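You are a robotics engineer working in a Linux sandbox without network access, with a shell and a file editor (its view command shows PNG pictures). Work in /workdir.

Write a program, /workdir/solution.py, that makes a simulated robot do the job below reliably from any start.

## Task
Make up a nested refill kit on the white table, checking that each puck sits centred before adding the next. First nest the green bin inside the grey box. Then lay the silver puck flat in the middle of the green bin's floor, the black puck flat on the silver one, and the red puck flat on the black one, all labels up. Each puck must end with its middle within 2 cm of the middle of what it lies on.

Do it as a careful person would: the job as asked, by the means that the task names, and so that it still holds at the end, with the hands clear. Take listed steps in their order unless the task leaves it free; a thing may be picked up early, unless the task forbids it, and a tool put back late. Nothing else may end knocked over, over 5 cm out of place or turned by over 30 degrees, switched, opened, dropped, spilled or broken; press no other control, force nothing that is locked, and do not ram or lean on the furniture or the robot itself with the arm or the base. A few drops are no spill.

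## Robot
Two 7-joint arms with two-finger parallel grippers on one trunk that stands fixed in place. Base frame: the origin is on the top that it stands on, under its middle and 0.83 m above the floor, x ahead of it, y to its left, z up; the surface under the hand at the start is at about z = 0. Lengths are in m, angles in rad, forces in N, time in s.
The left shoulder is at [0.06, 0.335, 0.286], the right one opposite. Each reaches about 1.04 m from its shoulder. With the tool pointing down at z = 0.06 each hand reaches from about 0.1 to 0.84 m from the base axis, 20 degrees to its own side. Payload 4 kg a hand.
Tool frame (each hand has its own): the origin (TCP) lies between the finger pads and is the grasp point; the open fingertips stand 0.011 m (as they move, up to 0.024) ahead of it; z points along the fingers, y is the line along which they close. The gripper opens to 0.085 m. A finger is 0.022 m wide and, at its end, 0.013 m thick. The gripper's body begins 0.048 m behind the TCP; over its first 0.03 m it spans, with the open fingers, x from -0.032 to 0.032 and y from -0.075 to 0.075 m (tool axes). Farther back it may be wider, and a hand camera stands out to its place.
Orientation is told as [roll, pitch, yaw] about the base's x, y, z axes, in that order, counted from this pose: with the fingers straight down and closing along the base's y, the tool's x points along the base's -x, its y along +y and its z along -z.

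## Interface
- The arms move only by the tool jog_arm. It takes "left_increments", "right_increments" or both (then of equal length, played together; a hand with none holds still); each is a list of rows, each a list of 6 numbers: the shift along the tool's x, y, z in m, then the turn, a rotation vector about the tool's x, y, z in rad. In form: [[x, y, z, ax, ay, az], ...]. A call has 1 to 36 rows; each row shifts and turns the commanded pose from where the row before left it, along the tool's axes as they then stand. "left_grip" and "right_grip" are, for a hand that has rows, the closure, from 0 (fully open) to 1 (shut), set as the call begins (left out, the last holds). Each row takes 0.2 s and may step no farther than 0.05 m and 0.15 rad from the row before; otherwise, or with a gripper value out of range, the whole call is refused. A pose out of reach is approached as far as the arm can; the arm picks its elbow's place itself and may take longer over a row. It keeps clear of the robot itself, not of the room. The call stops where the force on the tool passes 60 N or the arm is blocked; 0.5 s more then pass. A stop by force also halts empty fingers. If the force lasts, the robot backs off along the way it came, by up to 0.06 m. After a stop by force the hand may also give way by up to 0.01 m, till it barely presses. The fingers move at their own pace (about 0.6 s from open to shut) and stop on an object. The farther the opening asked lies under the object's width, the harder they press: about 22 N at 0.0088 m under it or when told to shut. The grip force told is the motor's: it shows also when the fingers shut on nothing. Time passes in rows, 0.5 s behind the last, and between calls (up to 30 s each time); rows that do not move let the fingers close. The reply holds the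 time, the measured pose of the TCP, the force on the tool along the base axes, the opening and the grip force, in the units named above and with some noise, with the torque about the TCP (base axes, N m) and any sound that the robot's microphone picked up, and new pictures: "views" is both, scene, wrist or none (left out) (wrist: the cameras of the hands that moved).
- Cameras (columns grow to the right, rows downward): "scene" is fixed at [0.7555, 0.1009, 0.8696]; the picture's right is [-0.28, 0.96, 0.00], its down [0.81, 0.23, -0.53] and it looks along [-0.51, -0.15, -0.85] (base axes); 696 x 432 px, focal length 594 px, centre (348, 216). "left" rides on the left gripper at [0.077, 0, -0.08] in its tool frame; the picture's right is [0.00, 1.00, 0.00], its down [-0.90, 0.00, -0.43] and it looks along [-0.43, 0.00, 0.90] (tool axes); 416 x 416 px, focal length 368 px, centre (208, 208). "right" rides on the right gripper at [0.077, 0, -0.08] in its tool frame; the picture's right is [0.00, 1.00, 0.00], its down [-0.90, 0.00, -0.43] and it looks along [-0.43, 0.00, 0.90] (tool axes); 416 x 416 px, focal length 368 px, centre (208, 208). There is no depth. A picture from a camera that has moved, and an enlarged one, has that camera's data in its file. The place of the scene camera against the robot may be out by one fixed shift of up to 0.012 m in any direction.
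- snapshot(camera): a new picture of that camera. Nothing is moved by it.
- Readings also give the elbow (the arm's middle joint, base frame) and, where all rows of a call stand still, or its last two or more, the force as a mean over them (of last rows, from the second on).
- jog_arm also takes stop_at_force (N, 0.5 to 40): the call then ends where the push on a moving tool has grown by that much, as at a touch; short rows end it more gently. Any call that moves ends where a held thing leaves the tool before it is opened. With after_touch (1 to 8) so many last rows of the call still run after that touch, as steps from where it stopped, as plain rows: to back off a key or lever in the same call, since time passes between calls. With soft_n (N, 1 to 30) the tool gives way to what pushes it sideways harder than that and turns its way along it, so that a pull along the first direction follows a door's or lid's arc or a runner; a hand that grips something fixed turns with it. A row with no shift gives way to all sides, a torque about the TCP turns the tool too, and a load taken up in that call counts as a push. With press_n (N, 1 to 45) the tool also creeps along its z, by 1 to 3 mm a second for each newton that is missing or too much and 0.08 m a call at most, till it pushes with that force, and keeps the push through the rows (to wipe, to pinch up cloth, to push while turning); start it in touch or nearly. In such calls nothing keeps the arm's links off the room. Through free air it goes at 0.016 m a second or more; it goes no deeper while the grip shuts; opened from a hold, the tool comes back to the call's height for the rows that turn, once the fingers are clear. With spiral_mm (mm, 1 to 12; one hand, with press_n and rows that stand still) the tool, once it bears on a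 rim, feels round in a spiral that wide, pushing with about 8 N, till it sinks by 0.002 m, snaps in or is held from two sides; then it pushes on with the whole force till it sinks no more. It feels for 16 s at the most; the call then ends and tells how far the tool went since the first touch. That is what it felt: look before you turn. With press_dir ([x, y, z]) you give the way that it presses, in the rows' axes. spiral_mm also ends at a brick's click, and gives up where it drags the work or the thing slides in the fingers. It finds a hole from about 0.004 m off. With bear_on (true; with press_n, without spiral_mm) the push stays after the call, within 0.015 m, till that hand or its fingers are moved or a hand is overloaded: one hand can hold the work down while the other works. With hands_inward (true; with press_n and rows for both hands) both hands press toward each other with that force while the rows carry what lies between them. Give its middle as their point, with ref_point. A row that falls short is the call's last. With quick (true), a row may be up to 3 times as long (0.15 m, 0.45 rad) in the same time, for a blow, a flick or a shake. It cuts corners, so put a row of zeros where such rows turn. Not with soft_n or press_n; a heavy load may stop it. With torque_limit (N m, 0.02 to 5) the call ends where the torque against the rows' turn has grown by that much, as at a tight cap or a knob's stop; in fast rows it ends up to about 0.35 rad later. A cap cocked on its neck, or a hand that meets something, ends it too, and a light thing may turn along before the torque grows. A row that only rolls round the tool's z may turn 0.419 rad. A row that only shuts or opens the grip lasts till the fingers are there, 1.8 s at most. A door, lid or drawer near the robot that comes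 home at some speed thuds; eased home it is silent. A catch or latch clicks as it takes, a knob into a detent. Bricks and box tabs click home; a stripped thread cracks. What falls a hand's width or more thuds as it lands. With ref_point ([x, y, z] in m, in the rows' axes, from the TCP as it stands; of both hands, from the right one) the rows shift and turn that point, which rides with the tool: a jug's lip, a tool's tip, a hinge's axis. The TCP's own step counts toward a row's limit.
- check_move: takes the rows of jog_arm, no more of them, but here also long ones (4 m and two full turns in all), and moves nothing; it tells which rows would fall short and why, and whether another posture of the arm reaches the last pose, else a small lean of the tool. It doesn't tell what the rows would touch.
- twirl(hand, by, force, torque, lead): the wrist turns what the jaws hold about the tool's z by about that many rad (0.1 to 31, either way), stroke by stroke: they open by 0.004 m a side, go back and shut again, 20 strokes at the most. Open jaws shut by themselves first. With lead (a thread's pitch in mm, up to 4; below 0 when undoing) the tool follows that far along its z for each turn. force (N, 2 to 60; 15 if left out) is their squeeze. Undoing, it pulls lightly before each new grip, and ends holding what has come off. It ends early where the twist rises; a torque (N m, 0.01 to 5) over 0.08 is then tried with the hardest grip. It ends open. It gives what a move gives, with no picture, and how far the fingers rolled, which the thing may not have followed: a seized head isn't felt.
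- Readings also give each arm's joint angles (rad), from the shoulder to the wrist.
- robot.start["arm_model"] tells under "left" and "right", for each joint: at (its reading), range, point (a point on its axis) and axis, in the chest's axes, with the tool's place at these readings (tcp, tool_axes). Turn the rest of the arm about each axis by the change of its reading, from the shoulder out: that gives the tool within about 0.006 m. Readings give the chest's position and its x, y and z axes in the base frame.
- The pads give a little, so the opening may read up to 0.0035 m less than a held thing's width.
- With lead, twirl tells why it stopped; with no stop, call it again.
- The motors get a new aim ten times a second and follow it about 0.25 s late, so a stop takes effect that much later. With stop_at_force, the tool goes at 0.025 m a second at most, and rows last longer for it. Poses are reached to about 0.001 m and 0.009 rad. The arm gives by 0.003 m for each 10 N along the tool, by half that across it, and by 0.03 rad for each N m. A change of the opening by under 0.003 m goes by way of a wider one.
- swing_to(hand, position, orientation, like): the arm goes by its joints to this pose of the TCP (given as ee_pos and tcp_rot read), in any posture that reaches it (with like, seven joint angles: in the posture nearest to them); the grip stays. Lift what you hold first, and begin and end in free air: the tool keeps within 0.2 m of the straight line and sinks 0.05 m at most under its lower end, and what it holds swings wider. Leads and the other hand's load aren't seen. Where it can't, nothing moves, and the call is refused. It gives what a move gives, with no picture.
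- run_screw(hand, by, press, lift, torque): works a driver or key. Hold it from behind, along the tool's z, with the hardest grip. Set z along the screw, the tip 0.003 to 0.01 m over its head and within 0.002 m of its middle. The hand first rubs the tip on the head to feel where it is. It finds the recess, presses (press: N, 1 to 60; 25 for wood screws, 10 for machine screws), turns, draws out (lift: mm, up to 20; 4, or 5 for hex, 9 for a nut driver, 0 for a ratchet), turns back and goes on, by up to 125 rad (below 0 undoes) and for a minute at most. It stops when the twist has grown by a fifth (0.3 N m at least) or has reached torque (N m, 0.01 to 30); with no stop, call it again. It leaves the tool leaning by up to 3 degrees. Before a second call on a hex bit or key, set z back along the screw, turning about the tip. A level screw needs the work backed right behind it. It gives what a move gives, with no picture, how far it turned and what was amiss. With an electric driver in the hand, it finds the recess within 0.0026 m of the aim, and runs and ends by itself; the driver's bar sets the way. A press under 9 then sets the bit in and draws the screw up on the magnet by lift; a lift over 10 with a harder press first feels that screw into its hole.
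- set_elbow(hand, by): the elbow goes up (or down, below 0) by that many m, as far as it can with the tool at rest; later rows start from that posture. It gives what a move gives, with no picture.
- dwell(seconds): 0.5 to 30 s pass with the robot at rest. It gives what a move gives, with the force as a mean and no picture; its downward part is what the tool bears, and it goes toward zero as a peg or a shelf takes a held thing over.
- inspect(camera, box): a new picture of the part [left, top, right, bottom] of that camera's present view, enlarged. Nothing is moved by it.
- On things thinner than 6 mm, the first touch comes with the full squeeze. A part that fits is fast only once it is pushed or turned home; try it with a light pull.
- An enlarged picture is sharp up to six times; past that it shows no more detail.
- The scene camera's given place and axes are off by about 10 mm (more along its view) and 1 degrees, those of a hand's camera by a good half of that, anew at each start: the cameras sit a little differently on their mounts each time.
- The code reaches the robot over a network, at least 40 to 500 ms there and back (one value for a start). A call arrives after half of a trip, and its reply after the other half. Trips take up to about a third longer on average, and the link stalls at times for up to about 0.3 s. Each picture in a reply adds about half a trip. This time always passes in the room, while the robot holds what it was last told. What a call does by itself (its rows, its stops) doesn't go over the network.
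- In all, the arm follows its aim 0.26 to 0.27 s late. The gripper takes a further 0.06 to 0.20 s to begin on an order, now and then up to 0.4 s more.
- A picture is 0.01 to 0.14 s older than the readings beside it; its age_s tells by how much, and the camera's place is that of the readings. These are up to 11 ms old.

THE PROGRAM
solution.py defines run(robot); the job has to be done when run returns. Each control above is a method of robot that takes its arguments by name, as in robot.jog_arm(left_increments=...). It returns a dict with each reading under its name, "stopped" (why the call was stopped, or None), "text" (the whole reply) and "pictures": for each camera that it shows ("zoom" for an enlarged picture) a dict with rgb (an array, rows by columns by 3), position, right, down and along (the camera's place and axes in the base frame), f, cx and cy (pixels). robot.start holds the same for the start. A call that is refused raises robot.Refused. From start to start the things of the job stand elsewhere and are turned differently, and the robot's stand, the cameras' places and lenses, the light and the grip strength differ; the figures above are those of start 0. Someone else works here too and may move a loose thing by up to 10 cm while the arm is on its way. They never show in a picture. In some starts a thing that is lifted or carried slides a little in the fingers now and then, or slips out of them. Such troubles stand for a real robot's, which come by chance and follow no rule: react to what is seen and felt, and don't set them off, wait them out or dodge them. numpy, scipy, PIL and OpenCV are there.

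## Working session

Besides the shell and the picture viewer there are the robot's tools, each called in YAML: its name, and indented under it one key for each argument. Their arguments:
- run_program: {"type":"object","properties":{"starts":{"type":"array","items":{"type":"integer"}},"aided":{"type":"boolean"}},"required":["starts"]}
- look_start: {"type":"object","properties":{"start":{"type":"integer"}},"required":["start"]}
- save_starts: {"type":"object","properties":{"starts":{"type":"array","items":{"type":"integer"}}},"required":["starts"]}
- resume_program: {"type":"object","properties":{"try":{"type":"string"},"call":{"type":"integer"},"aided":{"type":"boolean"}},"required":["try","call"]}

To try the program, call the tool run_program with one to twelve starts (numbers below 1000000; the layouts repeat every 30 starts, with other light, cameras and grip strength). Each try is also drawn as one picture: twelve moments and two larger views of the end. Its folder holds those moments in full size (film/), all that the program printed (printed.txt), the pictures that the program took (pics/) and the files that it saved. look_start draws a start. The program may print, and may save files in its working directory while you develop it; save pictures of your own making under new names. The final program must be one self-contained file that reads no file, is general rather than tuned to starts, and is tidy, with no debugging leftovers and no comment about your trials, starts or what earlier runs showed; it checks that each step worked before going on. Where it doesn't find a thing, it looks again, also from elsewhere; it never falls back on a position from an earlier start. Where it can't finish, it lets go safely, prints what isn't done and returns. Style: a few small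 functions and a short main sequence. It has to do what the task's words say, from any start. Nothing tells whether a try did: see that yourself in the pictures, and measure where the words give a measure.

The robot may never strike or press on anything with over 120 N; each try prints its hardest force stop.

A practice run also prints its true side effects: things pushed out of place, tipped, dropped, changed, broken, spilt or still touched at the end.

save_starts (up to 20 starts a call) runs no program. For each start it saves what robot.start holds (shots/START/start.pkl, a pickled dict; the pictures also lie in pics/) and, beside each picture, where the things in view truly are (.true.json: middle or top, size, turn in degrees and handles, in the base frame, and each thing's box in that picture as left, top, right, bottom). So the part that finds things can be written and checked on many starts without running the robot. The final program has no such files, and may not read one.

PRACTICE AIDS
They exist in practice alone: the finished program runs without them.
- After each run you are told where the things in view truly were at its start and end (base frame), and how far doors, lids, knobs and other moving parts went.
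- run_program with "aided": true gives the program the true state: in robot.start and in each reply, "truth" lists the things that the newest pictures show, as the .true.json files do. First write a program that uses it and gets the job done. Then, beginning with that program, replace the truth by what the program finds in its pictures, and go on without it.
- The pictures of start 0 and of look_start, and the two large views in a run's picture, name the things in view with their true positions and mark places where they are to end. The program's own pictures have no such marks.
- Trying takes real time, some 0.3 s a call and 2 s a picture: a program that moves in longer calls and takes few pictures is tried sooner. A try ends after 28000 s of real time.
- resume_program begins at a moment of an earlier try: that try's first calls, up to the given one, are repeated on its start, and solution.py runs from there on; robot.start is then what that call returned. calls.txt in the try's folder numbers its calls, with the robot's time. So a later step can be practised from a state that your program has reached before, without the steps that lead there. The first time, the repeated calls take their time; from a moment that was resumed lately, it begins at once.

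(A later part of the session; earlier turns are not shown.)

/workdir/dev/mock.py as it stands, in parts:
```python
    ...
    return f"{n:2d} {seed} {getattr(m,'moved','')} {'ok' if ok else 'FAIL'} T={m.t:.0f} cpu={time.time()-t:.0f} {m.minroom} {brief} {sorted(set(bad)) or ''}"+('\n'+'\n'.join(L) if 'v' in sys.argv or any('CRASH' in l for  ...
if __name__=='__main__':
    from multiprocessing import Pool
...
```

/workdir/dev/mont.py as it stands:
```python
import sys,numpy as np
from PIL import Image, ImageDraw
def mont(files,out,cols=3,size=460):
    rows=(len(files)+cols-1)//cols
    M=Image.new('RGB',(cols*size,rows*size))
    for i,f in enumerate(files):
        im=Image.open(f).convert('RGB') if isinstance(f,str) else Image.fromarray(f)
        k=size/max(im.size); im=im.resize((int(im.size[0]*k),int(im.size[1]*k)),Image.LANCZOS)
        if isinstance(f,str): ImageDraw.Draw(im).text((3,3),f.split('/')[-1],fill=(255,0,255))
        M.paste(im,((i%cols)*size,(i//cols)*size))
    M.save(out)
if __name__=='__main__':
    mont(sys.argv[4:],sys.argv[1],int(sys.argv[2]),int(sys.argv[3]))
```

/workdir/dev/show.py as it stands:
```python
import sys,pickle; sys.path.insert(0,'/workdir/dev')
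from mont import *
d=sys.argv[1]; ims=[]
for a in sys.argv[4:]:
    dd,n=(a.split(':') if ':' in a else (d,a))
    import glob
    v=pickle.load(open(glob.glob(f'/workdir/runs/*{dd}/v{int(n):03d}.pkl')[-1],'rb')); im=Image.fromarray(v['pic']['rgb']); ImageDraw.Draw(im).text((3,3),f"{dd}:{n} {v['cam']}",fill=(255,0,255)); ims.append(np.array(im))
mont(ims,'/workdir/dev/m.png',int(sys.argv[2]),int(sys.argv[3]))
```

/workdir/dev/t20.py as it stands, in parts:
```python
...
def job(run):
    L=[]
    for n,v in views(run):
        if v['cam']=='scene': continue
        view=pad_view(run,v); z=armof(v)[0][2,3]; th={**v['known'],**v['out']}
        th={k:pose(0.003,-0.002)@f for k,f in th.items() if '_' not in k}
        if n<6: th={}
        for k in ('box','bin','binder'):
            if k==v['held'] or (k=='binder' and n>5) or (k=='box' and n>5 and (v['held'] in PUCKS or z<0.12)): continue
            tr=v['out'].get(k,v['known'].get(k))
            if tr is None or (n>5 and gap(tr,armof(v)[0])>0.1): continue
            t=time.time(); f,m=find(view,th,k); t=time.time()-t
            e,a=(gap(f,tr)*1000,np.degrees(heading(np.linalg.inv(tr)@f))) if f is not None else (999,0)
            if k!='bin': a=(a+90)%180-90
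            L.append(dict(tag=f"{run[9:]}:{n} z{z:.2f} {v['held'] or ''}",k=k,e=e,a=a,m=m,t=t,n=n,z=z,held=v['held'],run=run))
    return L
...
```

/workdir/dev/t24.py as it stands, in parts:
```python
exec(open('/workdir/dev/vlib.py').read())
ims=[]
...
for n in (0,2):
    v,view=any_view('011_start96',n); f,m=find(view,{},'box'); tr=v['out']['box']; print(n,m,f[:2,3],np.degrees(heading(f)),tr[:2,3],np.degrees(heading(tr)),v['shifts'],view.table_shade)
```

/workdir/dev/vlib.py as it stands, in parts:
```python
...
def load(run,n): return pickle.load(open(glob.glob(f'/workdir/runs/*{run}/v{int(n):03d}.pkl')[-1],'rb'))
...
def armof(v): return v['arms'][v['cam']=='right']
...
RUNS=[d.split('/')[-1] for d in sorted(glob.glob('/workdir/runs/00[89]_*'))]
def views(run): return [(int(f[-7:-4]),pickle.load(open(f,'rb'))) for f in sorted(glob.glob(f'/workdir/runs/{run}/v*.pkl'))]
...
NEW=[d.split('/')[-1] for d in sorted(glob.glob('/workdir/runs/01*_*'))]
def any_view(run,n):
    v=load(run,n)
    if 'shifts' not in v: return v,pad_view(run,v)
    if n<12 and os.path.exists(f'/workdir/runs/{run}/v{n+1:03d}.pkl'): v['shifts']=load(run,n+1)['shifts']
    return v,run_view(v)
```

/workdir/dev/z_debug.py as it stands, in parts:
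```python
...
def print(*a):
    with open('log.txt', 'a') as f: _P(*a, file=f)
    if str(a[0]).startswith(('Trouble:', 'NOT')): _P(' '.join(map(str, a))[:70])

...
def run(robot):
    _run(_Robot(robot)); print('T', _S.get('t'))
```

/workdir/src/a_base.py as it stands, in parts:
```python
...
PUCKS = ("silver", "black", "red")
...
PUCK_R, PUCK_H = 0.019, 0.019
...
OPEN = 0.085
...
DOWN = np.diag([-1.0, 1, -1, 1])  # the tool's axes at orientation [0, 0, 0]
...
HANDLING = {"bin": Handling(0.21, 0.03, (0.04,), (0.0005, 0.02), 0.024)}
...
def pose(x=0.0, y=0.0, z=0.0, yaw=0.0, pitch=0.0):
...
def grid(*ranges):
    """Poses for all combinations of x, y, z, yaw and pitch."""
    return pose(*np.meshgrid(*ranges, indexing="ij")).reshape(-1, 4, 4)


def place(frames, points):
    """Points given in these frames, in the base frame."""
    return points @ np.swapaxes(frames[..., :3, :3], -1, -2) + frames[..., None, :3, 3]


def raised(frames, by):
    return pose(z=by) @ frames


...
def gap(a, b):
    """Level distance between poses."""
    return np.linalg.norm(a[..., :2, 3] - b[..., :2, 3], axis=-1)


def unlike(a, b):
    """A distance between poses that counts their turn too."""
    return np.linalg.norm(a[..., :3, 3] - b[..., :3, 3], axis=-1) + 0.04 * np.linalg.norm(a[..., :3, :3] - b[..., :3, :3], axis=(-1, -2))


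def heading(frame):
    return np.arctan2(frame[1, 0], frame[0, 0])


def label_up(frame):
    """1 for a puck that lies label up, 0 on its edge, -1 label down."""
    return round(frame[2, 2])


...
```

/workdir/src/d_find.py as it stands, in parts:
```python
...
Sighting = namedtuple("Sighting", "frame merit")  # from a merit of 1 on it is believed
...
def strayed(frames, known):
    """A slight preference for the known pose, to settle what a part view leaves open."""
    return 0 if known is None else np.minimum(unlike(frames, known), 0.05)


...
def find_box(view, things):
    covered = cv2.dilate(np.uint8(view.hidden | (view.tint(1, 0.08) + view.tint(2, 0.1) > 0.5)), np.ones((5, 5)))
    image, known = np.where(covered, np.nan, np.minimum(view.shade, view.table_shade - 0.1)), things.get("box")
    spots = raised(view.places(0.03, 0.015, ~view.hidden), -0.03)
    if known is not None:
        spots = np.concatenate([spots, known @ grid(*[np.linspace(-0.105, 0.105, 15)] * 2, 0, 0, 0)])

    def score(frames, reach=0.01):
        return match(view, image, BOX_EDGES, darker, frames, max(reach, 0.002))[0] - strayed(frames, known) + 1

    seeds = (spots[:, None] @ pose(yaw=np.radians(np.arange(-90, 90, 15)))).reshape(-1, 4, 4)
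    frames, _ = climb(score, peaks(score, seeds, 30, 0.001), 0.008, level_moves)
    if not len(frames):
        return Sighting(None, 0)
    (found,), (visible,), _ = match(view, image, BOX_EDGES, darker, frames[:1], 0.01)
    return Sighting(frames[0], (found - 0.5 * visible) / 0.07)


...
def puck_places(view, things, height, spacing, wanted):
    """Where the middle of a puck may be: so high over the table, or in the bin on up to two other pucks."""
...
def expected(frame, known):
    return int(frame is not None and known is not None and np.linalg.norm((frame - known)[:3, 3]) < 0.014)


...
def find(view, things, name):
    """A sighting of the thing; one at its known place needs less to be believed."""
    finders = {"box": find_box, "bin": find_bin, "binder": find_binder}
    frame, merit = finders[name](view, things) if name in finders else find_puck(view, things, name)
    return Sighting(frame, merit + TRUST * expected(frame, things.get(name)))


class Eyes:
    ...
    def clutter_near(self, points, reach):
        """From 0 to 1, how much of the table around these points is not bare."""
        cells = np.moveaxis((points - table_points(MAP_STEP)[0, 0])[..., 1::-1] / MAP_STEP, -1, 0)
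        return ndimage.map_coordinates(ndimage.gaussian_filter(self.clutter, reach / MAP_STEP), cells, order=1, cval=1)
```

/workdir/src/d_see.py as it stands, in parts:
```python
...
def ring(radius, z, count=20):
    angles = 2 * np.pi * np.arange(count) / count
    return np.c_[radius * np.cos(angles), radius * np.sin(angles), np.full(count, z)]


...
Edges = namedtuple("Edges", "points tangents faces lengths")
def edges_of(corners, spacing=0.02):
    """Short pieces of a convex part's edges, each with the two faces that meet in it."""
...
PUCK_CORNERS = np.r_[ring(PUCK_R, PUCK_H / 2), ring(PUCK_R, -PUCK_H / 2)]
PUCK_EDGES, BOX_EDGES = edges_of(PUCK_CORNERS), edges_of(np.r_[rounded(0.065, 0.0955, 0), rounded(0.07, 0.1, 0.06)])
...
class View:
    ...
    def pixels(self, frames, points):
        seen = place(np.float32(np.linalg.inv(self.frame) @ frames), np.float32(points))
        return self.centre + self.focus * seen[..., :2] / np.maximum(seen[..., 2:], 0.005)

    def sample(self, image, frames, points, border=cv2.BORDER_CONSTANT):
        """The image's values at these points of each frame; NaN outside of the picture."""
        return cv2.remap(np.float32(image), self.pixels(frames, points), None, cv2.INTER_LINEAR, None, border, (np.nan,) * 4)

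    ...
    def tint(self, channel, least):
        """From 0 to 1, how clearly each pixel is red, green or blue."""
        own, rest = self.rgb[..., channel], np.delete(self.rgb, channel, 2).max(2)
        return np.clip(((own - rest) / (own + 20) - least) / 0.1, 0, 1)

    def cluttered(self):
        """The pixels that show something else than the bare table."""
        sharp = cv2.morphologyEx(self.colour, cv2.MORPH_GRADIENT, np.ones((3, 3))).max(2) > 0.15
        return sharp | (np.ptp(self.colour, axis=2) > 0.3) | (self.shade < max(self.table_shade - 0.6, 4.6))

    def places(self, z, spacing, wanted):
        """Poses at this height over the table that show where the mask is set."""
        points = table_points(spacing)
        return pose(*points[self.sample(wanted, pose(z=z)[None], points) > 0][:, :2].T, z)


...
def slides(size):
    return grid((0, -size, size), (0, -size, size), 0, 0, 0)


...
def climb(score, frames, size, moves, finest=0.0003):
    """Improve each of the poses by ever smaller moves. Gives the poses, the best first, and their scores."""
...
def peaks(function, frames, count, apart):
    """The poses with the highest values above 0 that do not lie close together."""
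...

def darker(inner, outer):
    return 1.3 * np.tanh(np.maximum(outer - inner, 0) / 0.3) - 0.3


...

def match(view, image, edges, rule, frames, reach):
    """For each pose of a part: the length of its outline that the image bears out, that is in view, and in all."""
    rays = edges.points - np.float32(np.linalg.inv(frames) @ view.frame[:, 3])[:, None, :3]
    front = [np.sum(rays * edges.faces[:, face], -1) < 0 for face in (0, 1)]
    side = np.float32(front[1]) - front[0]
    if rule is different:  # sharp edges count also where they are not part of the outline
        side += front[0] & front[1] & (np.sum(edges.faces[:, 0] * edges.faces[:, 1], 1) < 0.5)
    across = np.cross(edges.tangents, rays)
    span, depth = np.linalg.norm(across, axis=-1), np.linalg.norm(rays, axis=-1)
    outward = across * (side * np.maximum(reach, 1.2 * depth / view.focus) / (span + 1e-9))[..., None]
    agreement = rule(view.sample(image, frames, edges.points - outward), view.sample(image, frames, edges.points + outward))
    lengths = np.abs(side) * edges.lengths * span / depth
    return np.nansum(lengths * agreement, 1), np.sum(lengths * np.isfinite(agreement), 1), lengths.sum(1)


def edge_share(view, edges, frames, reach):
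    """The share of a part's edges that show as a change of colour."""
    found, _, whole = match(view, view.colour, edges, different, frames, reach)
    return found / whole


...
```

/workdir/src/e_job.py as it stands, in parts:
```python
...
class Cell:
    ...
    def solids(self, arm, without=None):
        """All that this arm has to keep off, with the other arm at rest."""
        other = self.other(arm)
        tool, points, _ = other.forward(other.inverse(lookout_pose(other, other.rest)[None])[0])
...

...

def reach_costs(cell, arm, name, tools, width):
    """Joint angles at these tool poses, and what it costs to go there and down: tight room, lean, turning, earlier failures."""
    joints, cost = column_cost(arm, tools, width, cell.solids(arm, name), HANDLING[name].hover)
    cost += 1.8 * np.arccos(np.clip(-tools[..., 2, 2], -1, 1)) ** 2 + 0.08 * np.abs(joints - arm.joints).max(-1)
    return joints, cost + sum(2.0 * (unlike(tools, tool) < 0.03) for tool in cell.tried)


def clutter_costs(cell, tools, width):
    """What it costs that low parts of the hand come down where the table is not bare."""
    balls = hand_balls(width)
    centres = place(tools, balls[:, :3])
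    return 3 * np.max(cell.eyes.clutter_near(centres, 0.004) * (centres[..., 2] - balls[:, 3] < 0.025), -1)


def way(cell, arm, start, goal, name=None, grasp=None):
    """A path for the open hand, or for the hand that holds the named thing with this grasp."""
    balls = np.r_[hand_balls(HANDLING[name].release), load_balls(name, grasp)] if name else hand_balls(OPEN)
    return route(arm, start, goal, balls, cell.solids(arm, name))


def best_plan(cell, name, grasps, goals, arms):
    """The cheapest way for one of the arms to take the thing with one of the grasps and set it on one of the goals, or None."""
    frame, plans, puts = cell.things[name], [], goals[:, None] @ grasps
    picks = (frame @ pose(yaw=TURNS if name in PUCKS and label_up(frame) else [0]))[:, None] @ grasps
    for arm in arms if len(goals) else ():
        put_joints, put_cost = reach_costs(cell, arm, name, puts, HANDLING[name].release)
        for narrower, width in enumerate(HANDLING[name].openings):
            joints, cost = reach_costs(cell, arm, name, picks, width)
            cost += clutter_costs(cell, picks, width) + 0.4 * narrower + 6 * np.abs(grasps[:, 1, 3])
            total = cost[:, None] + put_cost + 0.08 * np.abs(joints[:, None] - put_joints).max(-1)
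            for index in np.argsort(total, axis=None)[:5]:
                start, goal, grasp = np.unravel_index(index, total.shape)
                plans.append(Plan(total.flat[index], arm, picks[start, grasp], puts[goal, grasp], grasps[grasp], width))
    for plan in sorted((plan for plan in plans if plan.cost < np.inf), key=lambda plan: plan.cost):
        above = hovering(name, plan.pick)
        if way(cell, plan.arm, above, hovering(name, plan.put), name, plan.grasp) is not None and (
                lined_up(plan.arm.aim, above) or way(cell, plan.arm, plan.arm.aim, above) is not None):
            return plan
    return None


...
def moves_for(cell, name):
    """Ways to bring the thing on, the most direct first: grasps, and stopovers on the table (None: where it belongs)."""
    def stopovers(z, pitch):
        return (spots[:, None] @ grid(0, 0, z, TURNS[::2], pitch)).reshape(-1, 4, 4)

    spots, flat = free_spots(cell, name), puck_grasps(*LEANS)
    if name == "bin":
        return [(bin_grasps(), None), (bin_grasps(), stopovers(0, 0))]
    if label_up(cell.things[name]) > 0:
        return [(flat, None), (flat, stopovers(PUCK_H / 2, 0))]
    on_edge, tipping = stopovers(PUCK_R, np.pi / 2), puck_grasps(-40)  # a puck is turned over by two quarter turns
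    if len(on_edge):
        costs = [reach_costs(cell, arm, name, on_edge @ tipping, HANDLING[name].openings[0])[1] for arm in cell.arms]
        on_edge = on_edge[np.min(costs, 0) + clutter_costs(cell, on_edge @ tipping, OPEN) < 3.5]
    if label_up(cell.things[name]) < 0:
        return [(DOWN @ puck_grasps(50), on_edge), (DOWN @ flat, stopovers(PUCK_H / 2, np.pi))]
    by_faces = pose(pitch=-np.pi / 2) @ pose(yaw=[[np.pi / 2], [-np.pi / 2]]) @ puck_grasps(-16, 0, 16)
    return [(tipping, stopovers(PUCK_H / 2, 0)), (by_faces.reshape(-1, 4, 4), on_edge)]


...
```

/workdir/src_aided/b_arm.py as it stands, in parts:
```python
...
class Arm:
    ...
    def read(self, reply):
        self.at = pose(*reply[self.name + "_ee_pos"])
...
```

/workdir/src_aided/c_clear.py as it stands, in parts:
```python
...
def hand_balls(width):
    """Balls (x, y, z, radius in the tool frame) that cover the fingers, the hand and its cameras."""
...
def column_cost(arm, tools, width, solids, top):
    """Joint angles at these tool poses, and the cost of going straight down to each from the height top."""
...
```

View /workdir/dev/m.png

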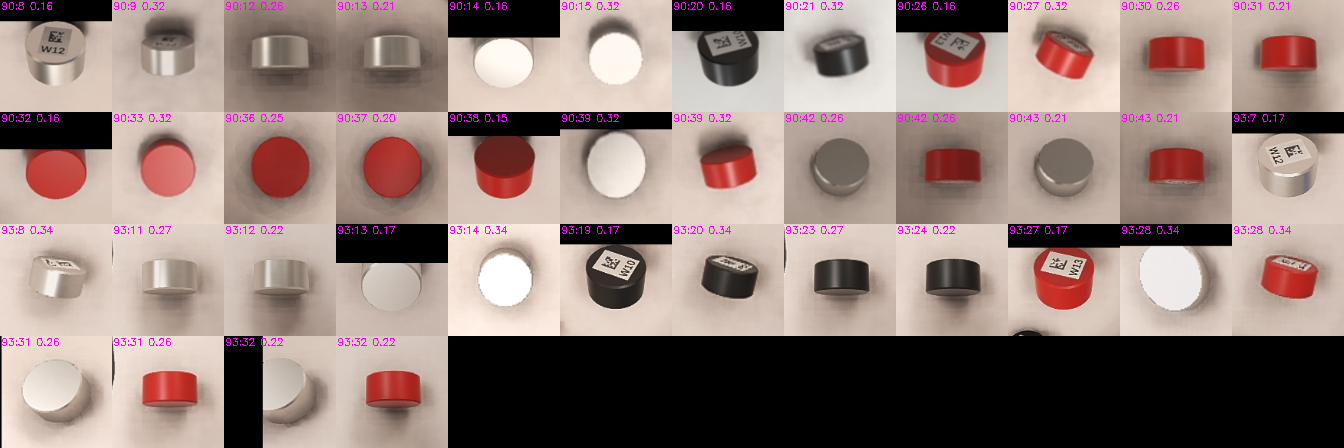

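```bash
cd /workdir && cat > dev/t25.py <<'E'
exec(open('/workdir/dev/vlib.py').read())
ims=[]
for n in (0,2):
    v,view=any_view('011_start96',n); f,m=find(view,{},'box')
    covered = cv2.dilate(np.uint8(view.hidden | (view.tint(1, 0.08) + view.tint(2, 0.1) > 0.5)), np.ones((5, 5)))
    image = np.where(covered, np.nan, np.minimum(view.shade, view.table_shade - 0.1))
    for r in (0.002,0.005,0.01,0.015): print(n,r,np.round(match(view,image,BOX_EDGES,darker,f[None],r),3).ravel())
    im=cv2.resize(v['pic']['rgb'],None,fx=1.5,fy=1.5)
    for i in range(len(BOX_EDGES.points)):
        e=Edges(*(c[i:i+1] for c in BOX_EDGES)); a,b,_=match(view,image,e,darker,f[None],0.01)
        if b[0]>0.002:
            p=view.pixels(f,e.points)[0]*1.5; cv2.putText(im,f'{10*a[0]/b[0]:.0f}',(int(p[0])-5,int(p[1])+4),0,0.4,(255,0,0),1)
    ims.append(im)
mont(ims,'/workdir/dev/m.png',2,624)
E
python3 dev/t25.py
```

```text
0 0.002 [0.269 0.525 0.665]
0 0.005 [0.254 0.5   0.665]
0 0.01 [0.236 0.465 0.665]
0 0.015 [0.23  0.443 0.665]
2 0.002 [0.291 0.523 0.673]
2 0.005 [0.133 0.487 0.673]
2 0.01 [0.126 0.452 0.673]
2 0.015 [0.197 0.452 0.673]
```

View /workdir/dev/m.png

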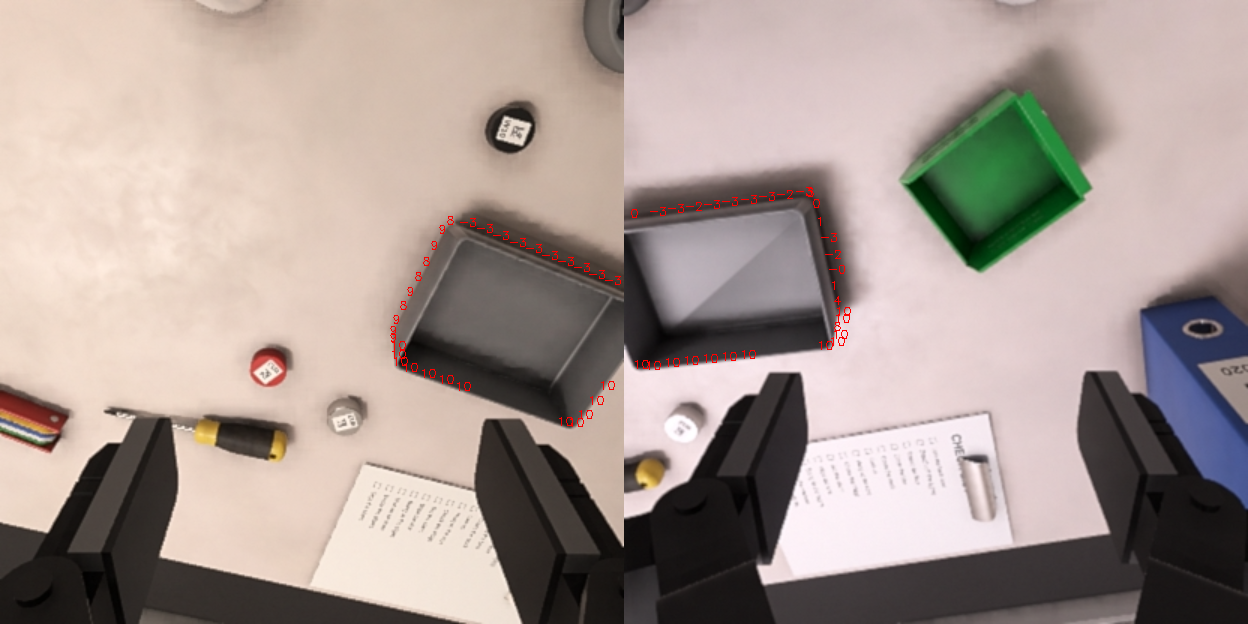

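```bash
cd /workdir && cat > dev/t26.py <<'E'
exec(open('/workdir/dev/vlib.py').read())
from multiprocessing import Pool
def fb(view, things, W):
    covered = cv2.dilate(np.uint8(view.hidden | (view.tint(1, 0.08) + view.tint(2, 0.1) > 0.5)), np.ones((5, 5)))
    image, known = np.where(covered, np.nan, np.minimum(view.shade, view.table_shade - 0.1)), things.get("box")
    colour = np.where(covered, np.nan, view.shade)[..., None].repeat(3, 2)
    spots = raised(view.places(0.03, 0.015, ~view.hidden), -0.03)
    if known is not None:
        spots = np.concatenate([spots, known @ grid(*[np.linspace(-0.105, 0.105, 15)] * 2, 0, 0, 0)])
    def score(frames, reach=0.01):
        return match(view, image, BOX_EDGES, darker, frames, max(reach, 0.002))[0] - strayed(frames, known) + 1
    seeds = (spots[:, None] @ pose(yaw=np.radians(np.arange(-90, 90, 15)))).reshape(-1, 4, 4)
    seeds = peaks(score, seeds, 30, 0.001); out=[]
    for w in W:
        frames, _ = climb(lambda F, r: score(F, r) + (w * match(view, colour, BOX_EDGES, different, F, max(r, 0.002))[0] if w else 0), seeds, 0.008, level_moves)
        if not len(frames): out.append(None); continue
        out.append((frames[0], np.ravel([match(view, image, BOX_EDGES, darker, frames[:1], 0.01), match(view, image, BOX_EDGES, darker, frames[:1], 0.002), match(view, colour, BOX_EDGES, different, frames[:1], 0.002)])))
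    return out
def job(run):
    L=[]; tr=None
    for n,v in views(run): tr=v['out'].get('box',tr)
    for n,v in views(run)[:15]:
        if v['cam']=='scene' or v['held'] in PUCKS: continue
        v,view=any_view(run,n); z=armof(v)[0][2,3]
        if n>4 and (z<0.2 or gap(tr,armof(v)[0])>0.1): continue
        for w,o in zip((0,0.5,1),fb(view,{'box':pose(0.003,-0.002)@tr} if n>4 else {},(0,0.5,1))):
            if o: L.append(dict(tag=f"{run[9:]}:{n} z{z:.2f} {v['held'] or ''}",w=w,e=gap(o[0],tr)*1000,a=(np.degrees(heading(np.linalg.inv(tr)@o[0]))+90)%180-90,m=o[1],n=n,held=v['held'],z=z,run=run))
    return L
if __name__=='__main__':
    with Pool(2) as p: R=sum(p.map(job,RUNS+NEW),[])
    pickle.dump(R,open('/workdir/dev/t26.pkl','wb'))
    for w in (0,0.5,1):
        for nm,sel in (('look',lambda r:r['n']<5 and r['e']<30 and r['m'][1]>0.35),('held',lambda r:r['n']>4 and r['held']),('close',lambda r:r['n']>4 and not r['held'])):
            e=np.array([r['e'] for r in R if r['w']==w and sel(r)]); print(w,nm,len(e),np.median(e).round(1),np.sort(e)[-5:].round())
E
export OMP_NUM_THREADS=1 OPENBLAS_NUM_THREADS=1; time python3 dev/t26.py
cat > dev/t27.py <<'E'
import pickle,numpy as np
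R=pickle.load(open('/workdir/dev/t26.pkl','rb'))
for w in (0,0.5,1):
  A=[r for r in R if r['w']==w]
  for nm,f in (('old',lambda m:m[0]-0.5*m[1]),('mix',lambda m:(m[0]+m[6])/2-0.5*(m[1]+m[7])/2),('mix3',lambda m:(m[0]+m[3]+m[6])/3-0.5*(m[1]+m[4]+m[7])/3),('mix.3',lambda m:(m[0]+m[6])/2-0.3*(m[1]+m[7])/2),('diff',lambda m:m[6]-0.4*m[7])):
    T=sorted(f(r['m']) for r in A if r['e']<25 and abs(r['a'])<8 and r['m'][1]>0.42); F=sorted(f(r['m']) for r in A if not(r['e']<25 and abs(r['a'])<8))
    print(w,nm,len(T),'true',np.round(T[:5],3),'false',np.round(F[-4:],3))
E
python3 dev/t27.py
```

```text
0 look 39 6.4 [10. 11. 11. 12. 13.]
0 held 22 3.1 [6. 8. 8. 9. 9.]
0 close 32 2.6 [5. 6. 6. 6. 7.]
0.5 look 39 6.3 [12. 13. 17. 23. 25.]
0.5 held 22 3.0 [4. 4. 5. 7. 9.]
0.5 close 32 2.2 [4. 4. 5. 6. 6.]
1 look 36 5.1 [10. 10. 12. 13. 22.]
1 held 22 3.2 [ 5.  5.  7.  9. 16.]
1 close 32 2.3 [4. 5. 6. 6. 7.]
0 old 47 true [-0.1   -0.039  0.004  0.037  0.046] false [0.063 0.069 0.082 0.09 ]
0 mix 47 true [0.019 0.095 0.103 0.104 0.107] false [0.033 0.035 0.05  0.059]
0 mix3 47 true [0.023 0.053 0.074 0.078 0.083] false [0.028 0.041 0.042 0.049]
0 mix.3 47 true [0.144 0.216 0.23  0.235 0.236] false [0.082 0.082 0.104 0.136]
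0 diff 47 true [0.192 0.194 0.196 0.197 0.2  ] false [0.039 0.046 0.072 0.119]
0.5 old 45 true [-0.038  0.002  0.027  0.051  0.051] false [0.068 0.08  0.101 0.113]
0.5 mix 45 true [0.046 0.112 0.152 0.154 0.16 ] false [0.057 0.058 0.169 0.181]
0.5 mix3 45 true [-0.046  0.063  0.077  0.086  0.089] false [0.053 0.054 0.077 0.087]
0.5 mix.3 45 true [0.213 0.234 0.265 0.277 0.282] false [0.115 0.143 0.304 0.318]
0.5 diff 45 true [0.229 0.244 0.271 0.274 0.306] false [0.098 0.099 0.308 0.344]
1 old 43 true [-0.031  0.002  0.013  0.027  0.048] false [0.101 0.107 0.112 0.117]
1 mix 43 true [0.054 0.151 0.154 0.158 0.165] false [0.129 0.134 0.169 0.181]
1 mix3 43 true [-0.042  0.055  0.077  0.086  0.09 ] false [0.054 0.056 0.077 0.087]
1 mix.3 43 true [0.221 0.277 0.28  0.296 0.298] false [0.245 0.261 0.304 0.318]
1 diff 43 true [0.237 0.306 0.307 0.313 0.322] false [0.228 0.272 0.31  0.345]
real	2m43.061s
user	5m13.000s
sys	0m6.318s
```

```bash
cd /workdir && python3 - <<'E'
import pickle,numpy as np
R=pickle.load(open('/workdir/dev/t26.pkl','rb'))
for nm,sel in (('held',lambda r:r['n']>4 and r['held']),('close',lambda r:r['n']>4 and not r['held'])):
    print(nm,np.round(sorted((r['m'][6]-0.4*r['m'][7])/0.16 for r in R if r['w']==0 and sel(r)),1))
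p='/workdir/src/d_find.py'; s=open(p).read()
s=s.replace('''    (found,), (visible,), _ = match(view, image, BOX_EDGES, darker, frames[:1], 0.01)
    return Sighting(frames[0], (found - 0.5 * visible) / 0.07)''','''    (found,), (visible,), _ = match(view, np.where(covered[..., None], np.nan, view.colour), BOX_EDGES, different, frames[:1], 0.002)
    return Sighting(frames[0], (found - 0.4 * visible) / 0.16)''')
open(p,'w').write(s)
E
python3 dev/show.py start93 4 340 22 23 24 25 33 34 35 start90:23
```

```text
held [0.3 0.4 0.4 0.5 0.5 0.5 0.5 0.5 0.7 0.9 1.  1.  1.  1.  1.1 1.1 1.1 1.1
 1.2 1.6 1.6 1.8]
close [0.4 0.7 0.9 1.  1.1 1.1 1.1 1.2 1.3 1.3 1.4 1.4 1.4 1.5 1.6 1.7 1.9 1.9
 1.9 2.  2.  2.  2.  2.1 2.1 2.2 2.2 2.3 2.6 2.9 3.  3. ]
```

View /workdir/dev/m.png

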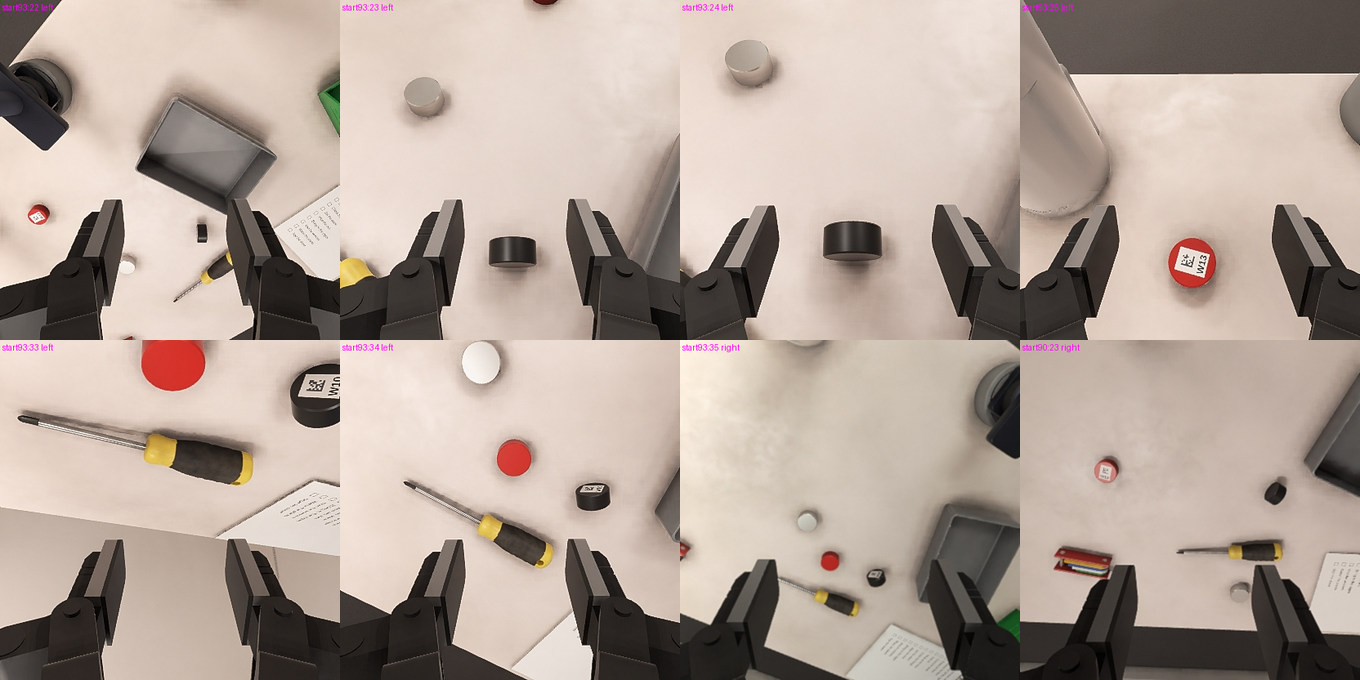

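```bash
cd /workdir && python3 - <<'E'
import pickle,numpy as np
R=pickle.load(open('/workdir/dev/t26.pkl','rb'))
for nm,sel in (('held',lambda r:r['n']>4 and r['held']),('close',lambda r:r['n']>4 and not r['held'])):
    print(nm,np.round(sorted(((r['m'][6]+r['m'][0])/2-0.3*(r['m'][7]+r['m'][1])/2)/0.17 for r in R if r['w']==0 and sel(r)),1))
p='/workdir/src/d_find.py'; s=open(p).read()
s=s.replace('''    (found,), (visible,), _ = match(view, np.where(covered[..., None], np.nan, view.colour), BOX_EDGES, different, frames[:1], 0.002)
    return Sighting(frames[0], (found - 0.4 * visible) / 0.16)''','''    (found,), (visible,), _ = np.add(match(view, image, BOX_EDGES, darker, frames[:1], 0.01), match(
        view, np.where(covered[..., None], np.nan, view.colour), BOX_EDGES, different, frames[:1], 0.002))
    return Sighting(frames[0], (found - 0.3 * visible) / 0.34)''')
s=s.replace('''    return int(frame is not None and known is not None and np.linalg.norm((frame - known)[:3, 3]) < 0.014)''','''    return int(frame is not None and known is not None and gap(frame, known) < 0.02 and abs(frame[2, 3] - known[2, 3]) < 0.008)''')
open(p,'w').write(s)
p='/workdir/src/e_job.py'; s=open(p).read()
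a=s.index('def reach_costs'); b=s.index('def way(')
s=s[:a]+'''def reach_costs(cell, arm, name, tools, width):
    """Joint angles at these tool poses, and what speaks against each: little room, clutter, lean, turning, earlier failures."""
    joints, cost = column_cost(arm, tools, width, cell.solids(arm, name), HANDLING[name].hover)
    balls = hand_balls(width)
    centres = place(tools, balls[:, :3])
    cost += 3 * np.max(cell.eyes.clutter_near(centres, 0.005) * (centres[..., 2] - balls[:, 3] < 0.036), -1)
    cost += 1.8 * np.arccos(np.clip(-tools[..., 2, 2], -1, 1)) ** 2 + 0.08 * np.abs(joints - arm.joints).max(-1)
    return joints, cost + sum(2.0 * (unlike(tools, tool) < 0.03) for tool in cell.tried)


'''+s[b:]
s=s.replace("cost += clutter_costs(cell, picks, width) + 0.4","cost += 0.4").replace("np.min(costs, 0) + clutter_costs(cell, on_edge @ tipping, OPEN) < 3.5","np.min(costs, 0) < 2.5")
open(p,'w').write(s)
E
cat > dev/t28.py <<'E'
exec(open('/workdir/dev/vlib.py').read())
from multiprocessing import Pool
def plain(view, things):
    busy = cv2.dilate(np.uint8(view.cluttered() & ~view.hidden), np.ones((int(0.012 * view.scale),) * 2))
    colour = np.where(view.hidden[..., None], np.nan, view.colour)
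    def score(frames, reach=0.003):
        found, _, whole = match(view, colour, PUCK_EDGES, different, frames, max(reach, 0.0007))
        return found / whole
    out=[]
    flat = np.concatenate(puck_places(view, things, PUCK_H / 2, 0.004, busy)) @ DOWN
    edge = (np.concatenate(puck_places(view, things, PUCK_R, 0.005, busy)[:2])[:, None] @ pose(yaw=np.radians(np.arange(0, 180, 20)), pitch=np.pi / 2)).reshape(-1, 4, 4)
    up = pose(pitch=np.pi / 2)
    for seeds, moves in ((flat, slides), (edge, lambda size: up.T @ np.concatenate([slides(size), pose(yaw=[-60 * size, 60 * size])]) @ up)):
        out += zip(*climb(score, peaks(score, seeds, 20, 0.012), 0.002, moves, 0.0002))
    return out,len(flat),len(edge)
def job(run):
    L=[]
    for n,v in views(run):
        if v['held'] or v['cam']=='scene' or (not run.startswith('011') and n>5 and not(run.endswith('35') and n>33)) or n>50: continue
        v,view=any_view(run,n)
        if armof(v)[0][2,3]<0.06: continue
        t=time.time(); th={k:f for k,f in v['known'].items() if k in('bin','box')}
        C,a,b=plain(view,th); t=time.time()-t
        tr=[(x['centre'],x['tilt']) for x in v['truth'] if x['name']=='puck']; seen=[]
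        for f,val in sorted(C,key=lambda c:-c[1]):
            if any(gap(f,g)<0.015 and label_up(f)==label_up(g) for g in seen): continue
            seen.append(f)
            d,tilt=min([(np.linalg.norm(f[:3,3]-c),t_) for c,t_ in tr],default=(9,0))
            L.append(dict(tag=f"{run[9:]}:{n}",run=run,n=n,z=view.frame[2,3],f=f,val=val,d=d,tilt=tilt,up=label_up(f),t=t,N=(a,b)))
    return L
if __name__=='__main__':
    with Pool(2) as p: R=sum(p.map(job,['011_start90','011_start93','009_start35','010_start60','010_start71','009_start54','011_start96','011_start104','010_start66']),[])
    pickle.dump(R,open('/workdir/dev/t28.pkl','wb')); print(np.mean([r['t'] for r in R]),np.max([r['t'] for r in R]),np.max([r['N'] for r in R],0))
    F=lambda A:' | '.join(f"{r['tag']} z{r['z']:.2f} {r['val']:.2f} d{r['d']*1000:.0f} u{r['up']} t{r['tilt']}" for r in A)
    for up,tl in ((-1,180),(0,90)):
        T=[r for r in R if r['up']==up and r['d']<(0.02 if r['z']>0.45 else 0.006) and abs(r['tilt']-tl)<10]; print('true',up,len(T),np.round(sorted(r['val'] for r in T),2))
        print('wrong attitude',F(sorted([r for r in R if r['up']==up and r['d']<0.03 and abs(r['tilt']%180-tl%180)>10],key=lambda r:-r['val'])[:6]))
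        print('false',F(sorted([r for r in R if r['up']==up and r['d']>0.04],key=lambda r:-r['val'])[:10]))
E
export OMP_NUM_THREADS=1 OPENBLAS_NUM_THREADS=1; time python3 dev/t28.py
```

```text
held [0.2 0.2 0.4 0.5 0.5 0.5 0.6 0.6 0.7 0.7 0.9 0.9 0.9 0.9 1.  1.  1.  1.1
 1.2 1.2 1.3 1.4]
close [0.7 0.9 0.9 0.9 1.  1.  1.1 1.2 1.4 1.4 1.4 1.4 1.4 1.4 1.7 1.7 1.8 1.8
 1.8 1.9 2.  2.  2.2 2.2 2.2 2.3 2.4 2.4 2.5 2.6 2.7 2.8]
1.541930086163845 4.991203784942627 [ 22651 122796]
true -1 33 [0.47 0.66 0.68 0.7  0.71 0.71 0.72 0.73 0.76 0.77 0.78 0.82 0.82 0.83 0.83 0.84 0.9  0.99 0.99 0.99 0.99 0.99 0.99 0.99 0.99 0.99 0.99 0.99 1.   1.   1.   1.   1.  ]
wrong attitude 93:21 z0.52 0.96 d15 u-1 t90 | 93:29 z0.52 0.94 d13 u-1 t90 | 90:39 z0.32 0.92 d10 u-1 t90 | 93:29 z0.52 0.89 d12 u-1 t90 | 90:40 z0.50 0.88 d13 u-1 t90 | 90:28 z0.50 0.88 d11 u-1 t90
false 93:36 z0.52 1.00 d9000 u-1 t0 | 93:35 z0.52 1.00 d9000 u-1 t0 | 93:34 z0.34 1.00 d9000 u-1 t0 | 90:14 z0.16 0.98 d201 u-1 t0 | 90:29 z0.50 0.96 d216 u-1 t90 | 96:1 z0.51 0.96 d476 u-1 t0 | 54:1 z0.51 0.96 d459 u-1 t0 | 35:1 z0.50 0.96 d565 u-1 t0 | 71:2 z0.51 0.96 d305 u-1 t0 | 93:1 z0.52 0.96 d516 u-1 t0
true 0 38 [0.56 0.68 0.69 0.74 0.81 0.87 0.88 0.89 0.93 0.94 0.96 0.96 0.97 0.97 0.97 0.97 0.97 0.98 0.98 0.98 0.99 0.99 0.99 0.99 0.99 0.99 0.99 0.99 0.99 0.99 1.   1.   1.   1.   1.   1.   1.   1.  ]
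wrong attitude 71:4 z0.51 1.00 d9 u0 t0 | 96:0 z0.51 1.00 d10 u0 t0 | 66:0 z0.52 1.00 d10 u0 t0 | 54:2 z0.52 1.00 d11 u0 t0 | 96:1 z0.51 0.99 d11 u0 t0 | 93:15 z0.52 0.99 d9 u0 t0
false 93:36 z0.52 1.00 d9000 u0 t0 | 93:35 z0.52 0.99 d9000 u0 t0 | 90:14 z0.16 0.99 d194 u0 t0 | 90:32 z0.16 0.99 d138 u0 t180 | 93:34 z0.34 0.98 d9000 u0 t0 | 90:27 z0.32 0.98 d222 u0 t90 | 90:27 z0.32 0.98 d237 u0 t90 | 90:33 z0.32 0.98 d106 u0 t180 | 54:0 z0.51 0.97 d472 u0 t0 | 71:1 z0.51 0.97 d532 u0 t0
real	1m58.229s
user	3m18.093s
sys	0m1.902s
```

```bash
cd /workdir && python3 - <<'E'
p='/workdir/dev/t28.py'; s=open(p).read()
a=s.index('def plain'); b=s.index('def job')
s=s[:a]+'''def grown(by): return edges_of(np.r_[ring(PUCK_R + by, PUCK_H / 2 + by), ring(PUCK_R + by, -PUCK_H / 2 - by)])
CORE, HALO, FAR = grown(-0.0045), grown(0.0045), grown(0.012)
def plain(view, things):
    busy = cv2.dilate(np.uint8(view.cluttered() & ~view.hidden), np.ones((int(0.03 * view.scale),) * 2))
    colour = np.where(view.hidden[..., None], np.nan, view.colour)
    def share(edges, frames, reach):
        found, _, whole = match(view, colour, edges, different, frames, reach)
        return found / whole
    def rough(frames): return share(PUCK_EDGES, frames, 0.004) - 0.7 * share(FAR, frames, 0.0007)
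    def score(frames, reach): return share(PUCK_EDGES, frames, max(reach, 0.0007)) - 0.4 * (share(CORE, frames, 0.0007) + share(HALO, frames, 0.0007))
    places = puck_places(view, things, PUCK_H / 2, 0.004, busy)
    spots = np.concatenate([peaks(rough, p, c, 0.015) for p, c in zip(places, (8, 1, 1, 1))])
    out = list(zip(*climb(score, spots @ DOWN, 0.003, slides, 0.0002)))
    up = pose(pitch=np.pi / 2)
    if len(spots):
        turned = spots[:, None] @ grid((-0.005, 0, 0.005), (-0.005, 0, 0.005), PUCK_R - PUCK_H / 2, np.radians(np.arange(0, 180, 20)), np.pi / 2)
        seeds = np.concatenate([peaks(lambda F: score(F, 0.002) + 1, some, 2, 0.001) for some in turned])
        out += zip(*climb(score, seeds, 0.002, lambda size: up.T @ np.concatenate([slides(size), pose(yaw=[-60 * size, 60 * size])]) @ up, 0.0002))
    return out,len(places[0]),0
'''+s[b:]
s=s.replace("        tr=[(x['centre'],x['tilt']) for x in v['truth'] if x['name']=='puck']; seen=[]","        tr=[(x['centre'],x['tilt']) for x in v['truth'] if x['name']=='puck']+[(f[:3,3],round(np.degrees(np.arccos(f[2,2])))) for k,f in v['known'].items() if k in PUCKS and not any(x['name']=='puck' and np.hypot(*(f[:2,3]-x['centre'][:2]))<0.03 for x in v['truth'])]; seen=[]")
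s=s.replace("if any(gap(f,g)<0.015 and label_up(f)==label_up(g) for g in seen): continue","if any(gap(f,g)<0.02 for g in seen): continue")
open(p,'w').write(s)
E
export OMP_NUM_THREADS=1 OPENBLAS_NUM_THREADS=1; time python3 dev/t28.py
```

```text
0.9940476498088321 2.2127022743225098 [26499     0]
true -1 31 [0.52 0.56 0.61 0.67 0.68 0.71 0.72 0.73 0.76 0.77 0.81 0.83 0.85 0.87 0.87 0.89 0.92 0.92 0.93 0.94 0.94 0.95 0.95 0.96 0.96 0.96 0.97 0.98 1.04 1.04 1.06]
wrong attitude 93:19 z0.17 0.74 d13 u-1 t90 | 90:38 z0.15 0.73 d12 u-1 t90 | 93:27 z0.17 0.69 d13 u-1 t90 | 90:26 z0.16 0.64 d14 u-1 t90 | 93:36 z0.52 0.59 d12 u-1 t90 | 93:31 z0.26 0.23 d23 u-1 t90
false 93:27 z0.17 0.55 d109 u-1 t90 | 90:14 z0.16 0.54 d510 u-1 t0 | 93:7 z0.17 0.52 d164 u-1 t90 | 93:27 z0.17 0.50 d442 u-1 t90 | 90:0 z0.50 0.49 d97 u-1 t0 | 90:14 z0.16 0.49 d201 u-1 t0 | 93:33 z0.17 0.49 d105 u-1 t90 | 93:33 z0.17 0.48 d106 u-1 t180 | 90:26 z0.16 0.46 d270 u-1 t90 | 93:13 z0.17 0.46 d204 u-1 t180
true 0 43 [0.48 0.5  0.53 0.54 0.54 0.56 0.57 0.58 0.61 0.61 0.62 0.63 0.64 0.65 0.68 0.73 0.77 0.79 0.79 0.79 0.8  0.81 0.82 0.82 0.82 0.83 0.84 0.85 0.85 0.88 0.88 0.88 0.89 0.91 0.92 0.93 0.95 0.97 0.98
 1.05 1.05 1.09 1.1 ]
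wrong attitude 90:19 z0.20 0.81 d9 u0 t0 | 66:0 z0.52 0.74 d11 u0 t0 | 90:36 z0.25 0.72 d13 u0 t180 | 90:17 z0.50 0.71 d10 u0 t0 | 93:15 z0.52 0.67 d9 u0 t0 | 54:2 z0.52 0.64 d10 u0 t0
false 90:12 z0.26 0.75 d117 u0 t90 | 93:25 z0.27 0.73 d199 u0 t0 | 54:1 z0.51 0.72 d774 u0 t0 | 93:27 z0.17 0.72 d81 u0 t90 | 60:5 z0.33 0.70 d184 u0 t0 | 35:47 z0.28 0.67 d113 u0 t0 | 90:43 z0.21 0.66 d115 u0 t180 | 93:2 z0.52 0.66 d86 u0 t0 | 93:19 z0.17 0.66 d86 u0 t90 | 60:4 z0.50 0.66 d655 u0 t0
real	1m21.656s
user	2m14.414s
sys	0m1.947s
```

```bash
cd /workdir && python3 - <<'E'
p='/workdir/src/d_see.py'; s=open(p).read()
a=s.index('def darker'); b=s.index('def match')
s=s[:a]+'''def darker(across):
    """Rules for an edge. They are given the image at so many steps outward of it."""
    return 1.3 * np.tanh(np.maximum(across(1) - across(-1), 0) / 0.3) - 0.3


def different(across):
    return 1.5 * np.tanh(np.abs(across(1) - across(-1)).max(-1) / 0.1) - 0.5


def crisp(across):
    inner, middle, outer = np.abs(np.diff([across(steps) for steps in (-3.5, -1.2, 1.2, 3.5)], axis=0)).max(-1)
    return np.tanh((middle - np.maximum(inner, outer)) / 0.06)


'''+s[b:]
s=s.replace("if rule is different:","if rule is not darker:")
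s=s.replace("rule(view.sample(image, frames, edges.points - outward), view.sample(image, frames, edges.points + outward))","rule(lambda steps: view.sample(image, frames, edges.points + steps * outward))")
s=s.replace('''def edge_share(view, edges, frames, reach):
    """The share of a part's edges that show as a change of colour."""
    found, _, whole = match(view, view.colour, edges, different, frames, reach)''','''def edge_share(view, edges, frames, reach, rule=different):
    """The share of a part's edges that show as a change of colour."""
    found, _, whole = match(view, view.colour, edges, rule, frames, reach)''')
open(p,'w').write(s)
p='/workdir/dev/t28.py'; s=open(p).read()
s=s.replace("def share(edges, frames, reach):\n        found, _, whole = match(view, colour, edges, different, frames, reach)","def share(edges, frames, reach):\n        found, _, whole = match(view, colour, edges, crisp, frames, reach)")
s=s.replace("share(PUCK_EDGES, frames, 0.004) - 0.7 * share(FAR, frames, 0.0007)","share(PUCK_EDGES, frames, 0.0035)")
s=s.replace("share(PUCK_EDGES, frames, max(reach, 0.0007)) - 0.4 * (share(CORE, frames, 0.0007) + share(HALO, frames, 0.0007))","share(PUCK_EDGES, frames, max(reach, 0.0008))")
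s=s.replace("(8, 1, 1, 1)","(12, 1, 1, 1)")
open(p,'w').write(s)
E
export OMP_NUM_THREADS=1 OPENBLAS_NUM_THREADS=1; time python3 dev/t28.py
cat > dev/t29.py <<'E'
exec(open('/workdir/dev/vlib.py').read())
R=pickle.load(open('/workdir/dev/t28.pkl','rb'))
A=sorted([r for r in R if r['d']>0.04],key=lambda r:-r['val'])[:24]+sorted([r for r in R if r['d']<0.02 and r['tilt']>10 and r['val']>0.2],key=lambda r:r['val'])[:24]
ims=[]
for r in A:
    v,view=any_view(r['run'],r['n']); p=view.pixels(r['f'],np.zeros((1,3)))[0]; k=56/(0.045*view.focus/np.linalg.norm((view.frame-r['f'])[:3,3]))
    im=cv2.warpAffine(v['pic']['rgb'],np.float32([[k,0,56-p[0]*k],[0,k,56-p[1]*k]]),(112,112))
    cv2.polylines(im,[cv2.convexHull(np.int32((view.pixels(r['f'],PUCK_CORNERS)-p)*k+56))],True,(0,255,0),1); cv2.putText(im,f"{r['tag']} {r['val']:.2f} {r['up']}",(1,9),0,0.33,(255,0,255),1); ims.append(im)
mont(ims,'/workdir/dev/m.png',12,112)
E
python3 dev/t29.py
```

```text
0.6991536811601405 1.7571916580200195 [26499     0]
true -1 43 [0.33 0.34 0.38 0.38 0.4  0.4  0.41 0.43 0.43 0.44 0.5  0.5  0.51 0.51 0.51 0.51 0.52 0.52 0.53 0.56 0.57 0.6  0.62 0.65 0.72 0.79 0.79 0.84 0.84 0.88 0.9  0.92 0.93 0.93 0.94 0.94 0.95 0.96 0.96
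 0.98 1.   1.   1.  ]
wrong attitude 93:19 z0.17 0.44 d13 u-1 t90 | 90:26 z0.16 0.41 d14 u-1 t90 | 93:27 z0.17 0.39 d11 u-1 t90 | 93:22 z0.52 0.28 d25 u-1 t90 | 93:28 z0.34 0.14 d21 u-1 t90 | 90:31 z0.21 0.13 d26 u-1 t90
false 90:14 z0.16 0.64 d202 u-1 t0 | 54:0 z0.51 0.60 d547 u-1 t0 | 71:2 z0.51 0.50 d90 u-1 t0 | 71:0 z0.51 0.50 d539 u-1 t0 | 90:28 z0.50 0.45 d215 u-1 t90 | 54:0 z0.51 0.45 d563 u-1 t0 | 54:2 z0.52 0.45 d135 u-1 t0 | 60:0 z0.51 0.44 d99 u-1 t0 | 90:46 z0.50 0.43 d98 u-1 t0 | 90:34 z0.50 0.42 d454 u-1 t180
true 0 39 [0.17 0.28 0.29 0.41 0.41 0.46 0.46 0.48 0.48 0.51 0.51 0.52 0.53 0.54 0.55 0.55 0.56 0.59 0.62 0.7  0.71 0.71 0.76 0.8  0.82 0.82 0.84 0.85 0.85 0.87 0.87 0.87 0.87 0.88 0.88 0.88 0.94 0.96 0.98]
wrong attitude 96:0 z0.51 0.73 d11 u0 t0 | 96:0 z0.51 0.64 d10 u0 t0 | 54:3 z0.52 0.61 d12 u0 t0 | 35:1 z0.50 0.60 d11 u0 t0 | 96:1 z0.51 0.57 d12 u0 t0 | 93:16 z0.52 0.53 d11 u0 t0
false 96:1 z0.51 0.79 d444 u0 t0 | 66:2 z0.50 0.79 d331 u0 t0 | 93:1 z0.52 0.76 d508 u0 t0 | 54:4 z0.52 0.74 d301 u0 t0 | 54:4 z0.52 0.73 d143 u0 t0 | 54:1 z0.51 0.73 d768 u0 t0 | 66:1 z0.52 0.72 d442 u0 t0 | 60:2 z0.50 0.71 d410 u0 t0 | 54:0 z0.51 0.69 d480 u0 t0 | 93:36 z0.52 0.69 d267 u0 t180
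real	1m1.308s
user	1m40.501s
sys	0m1.661s
```

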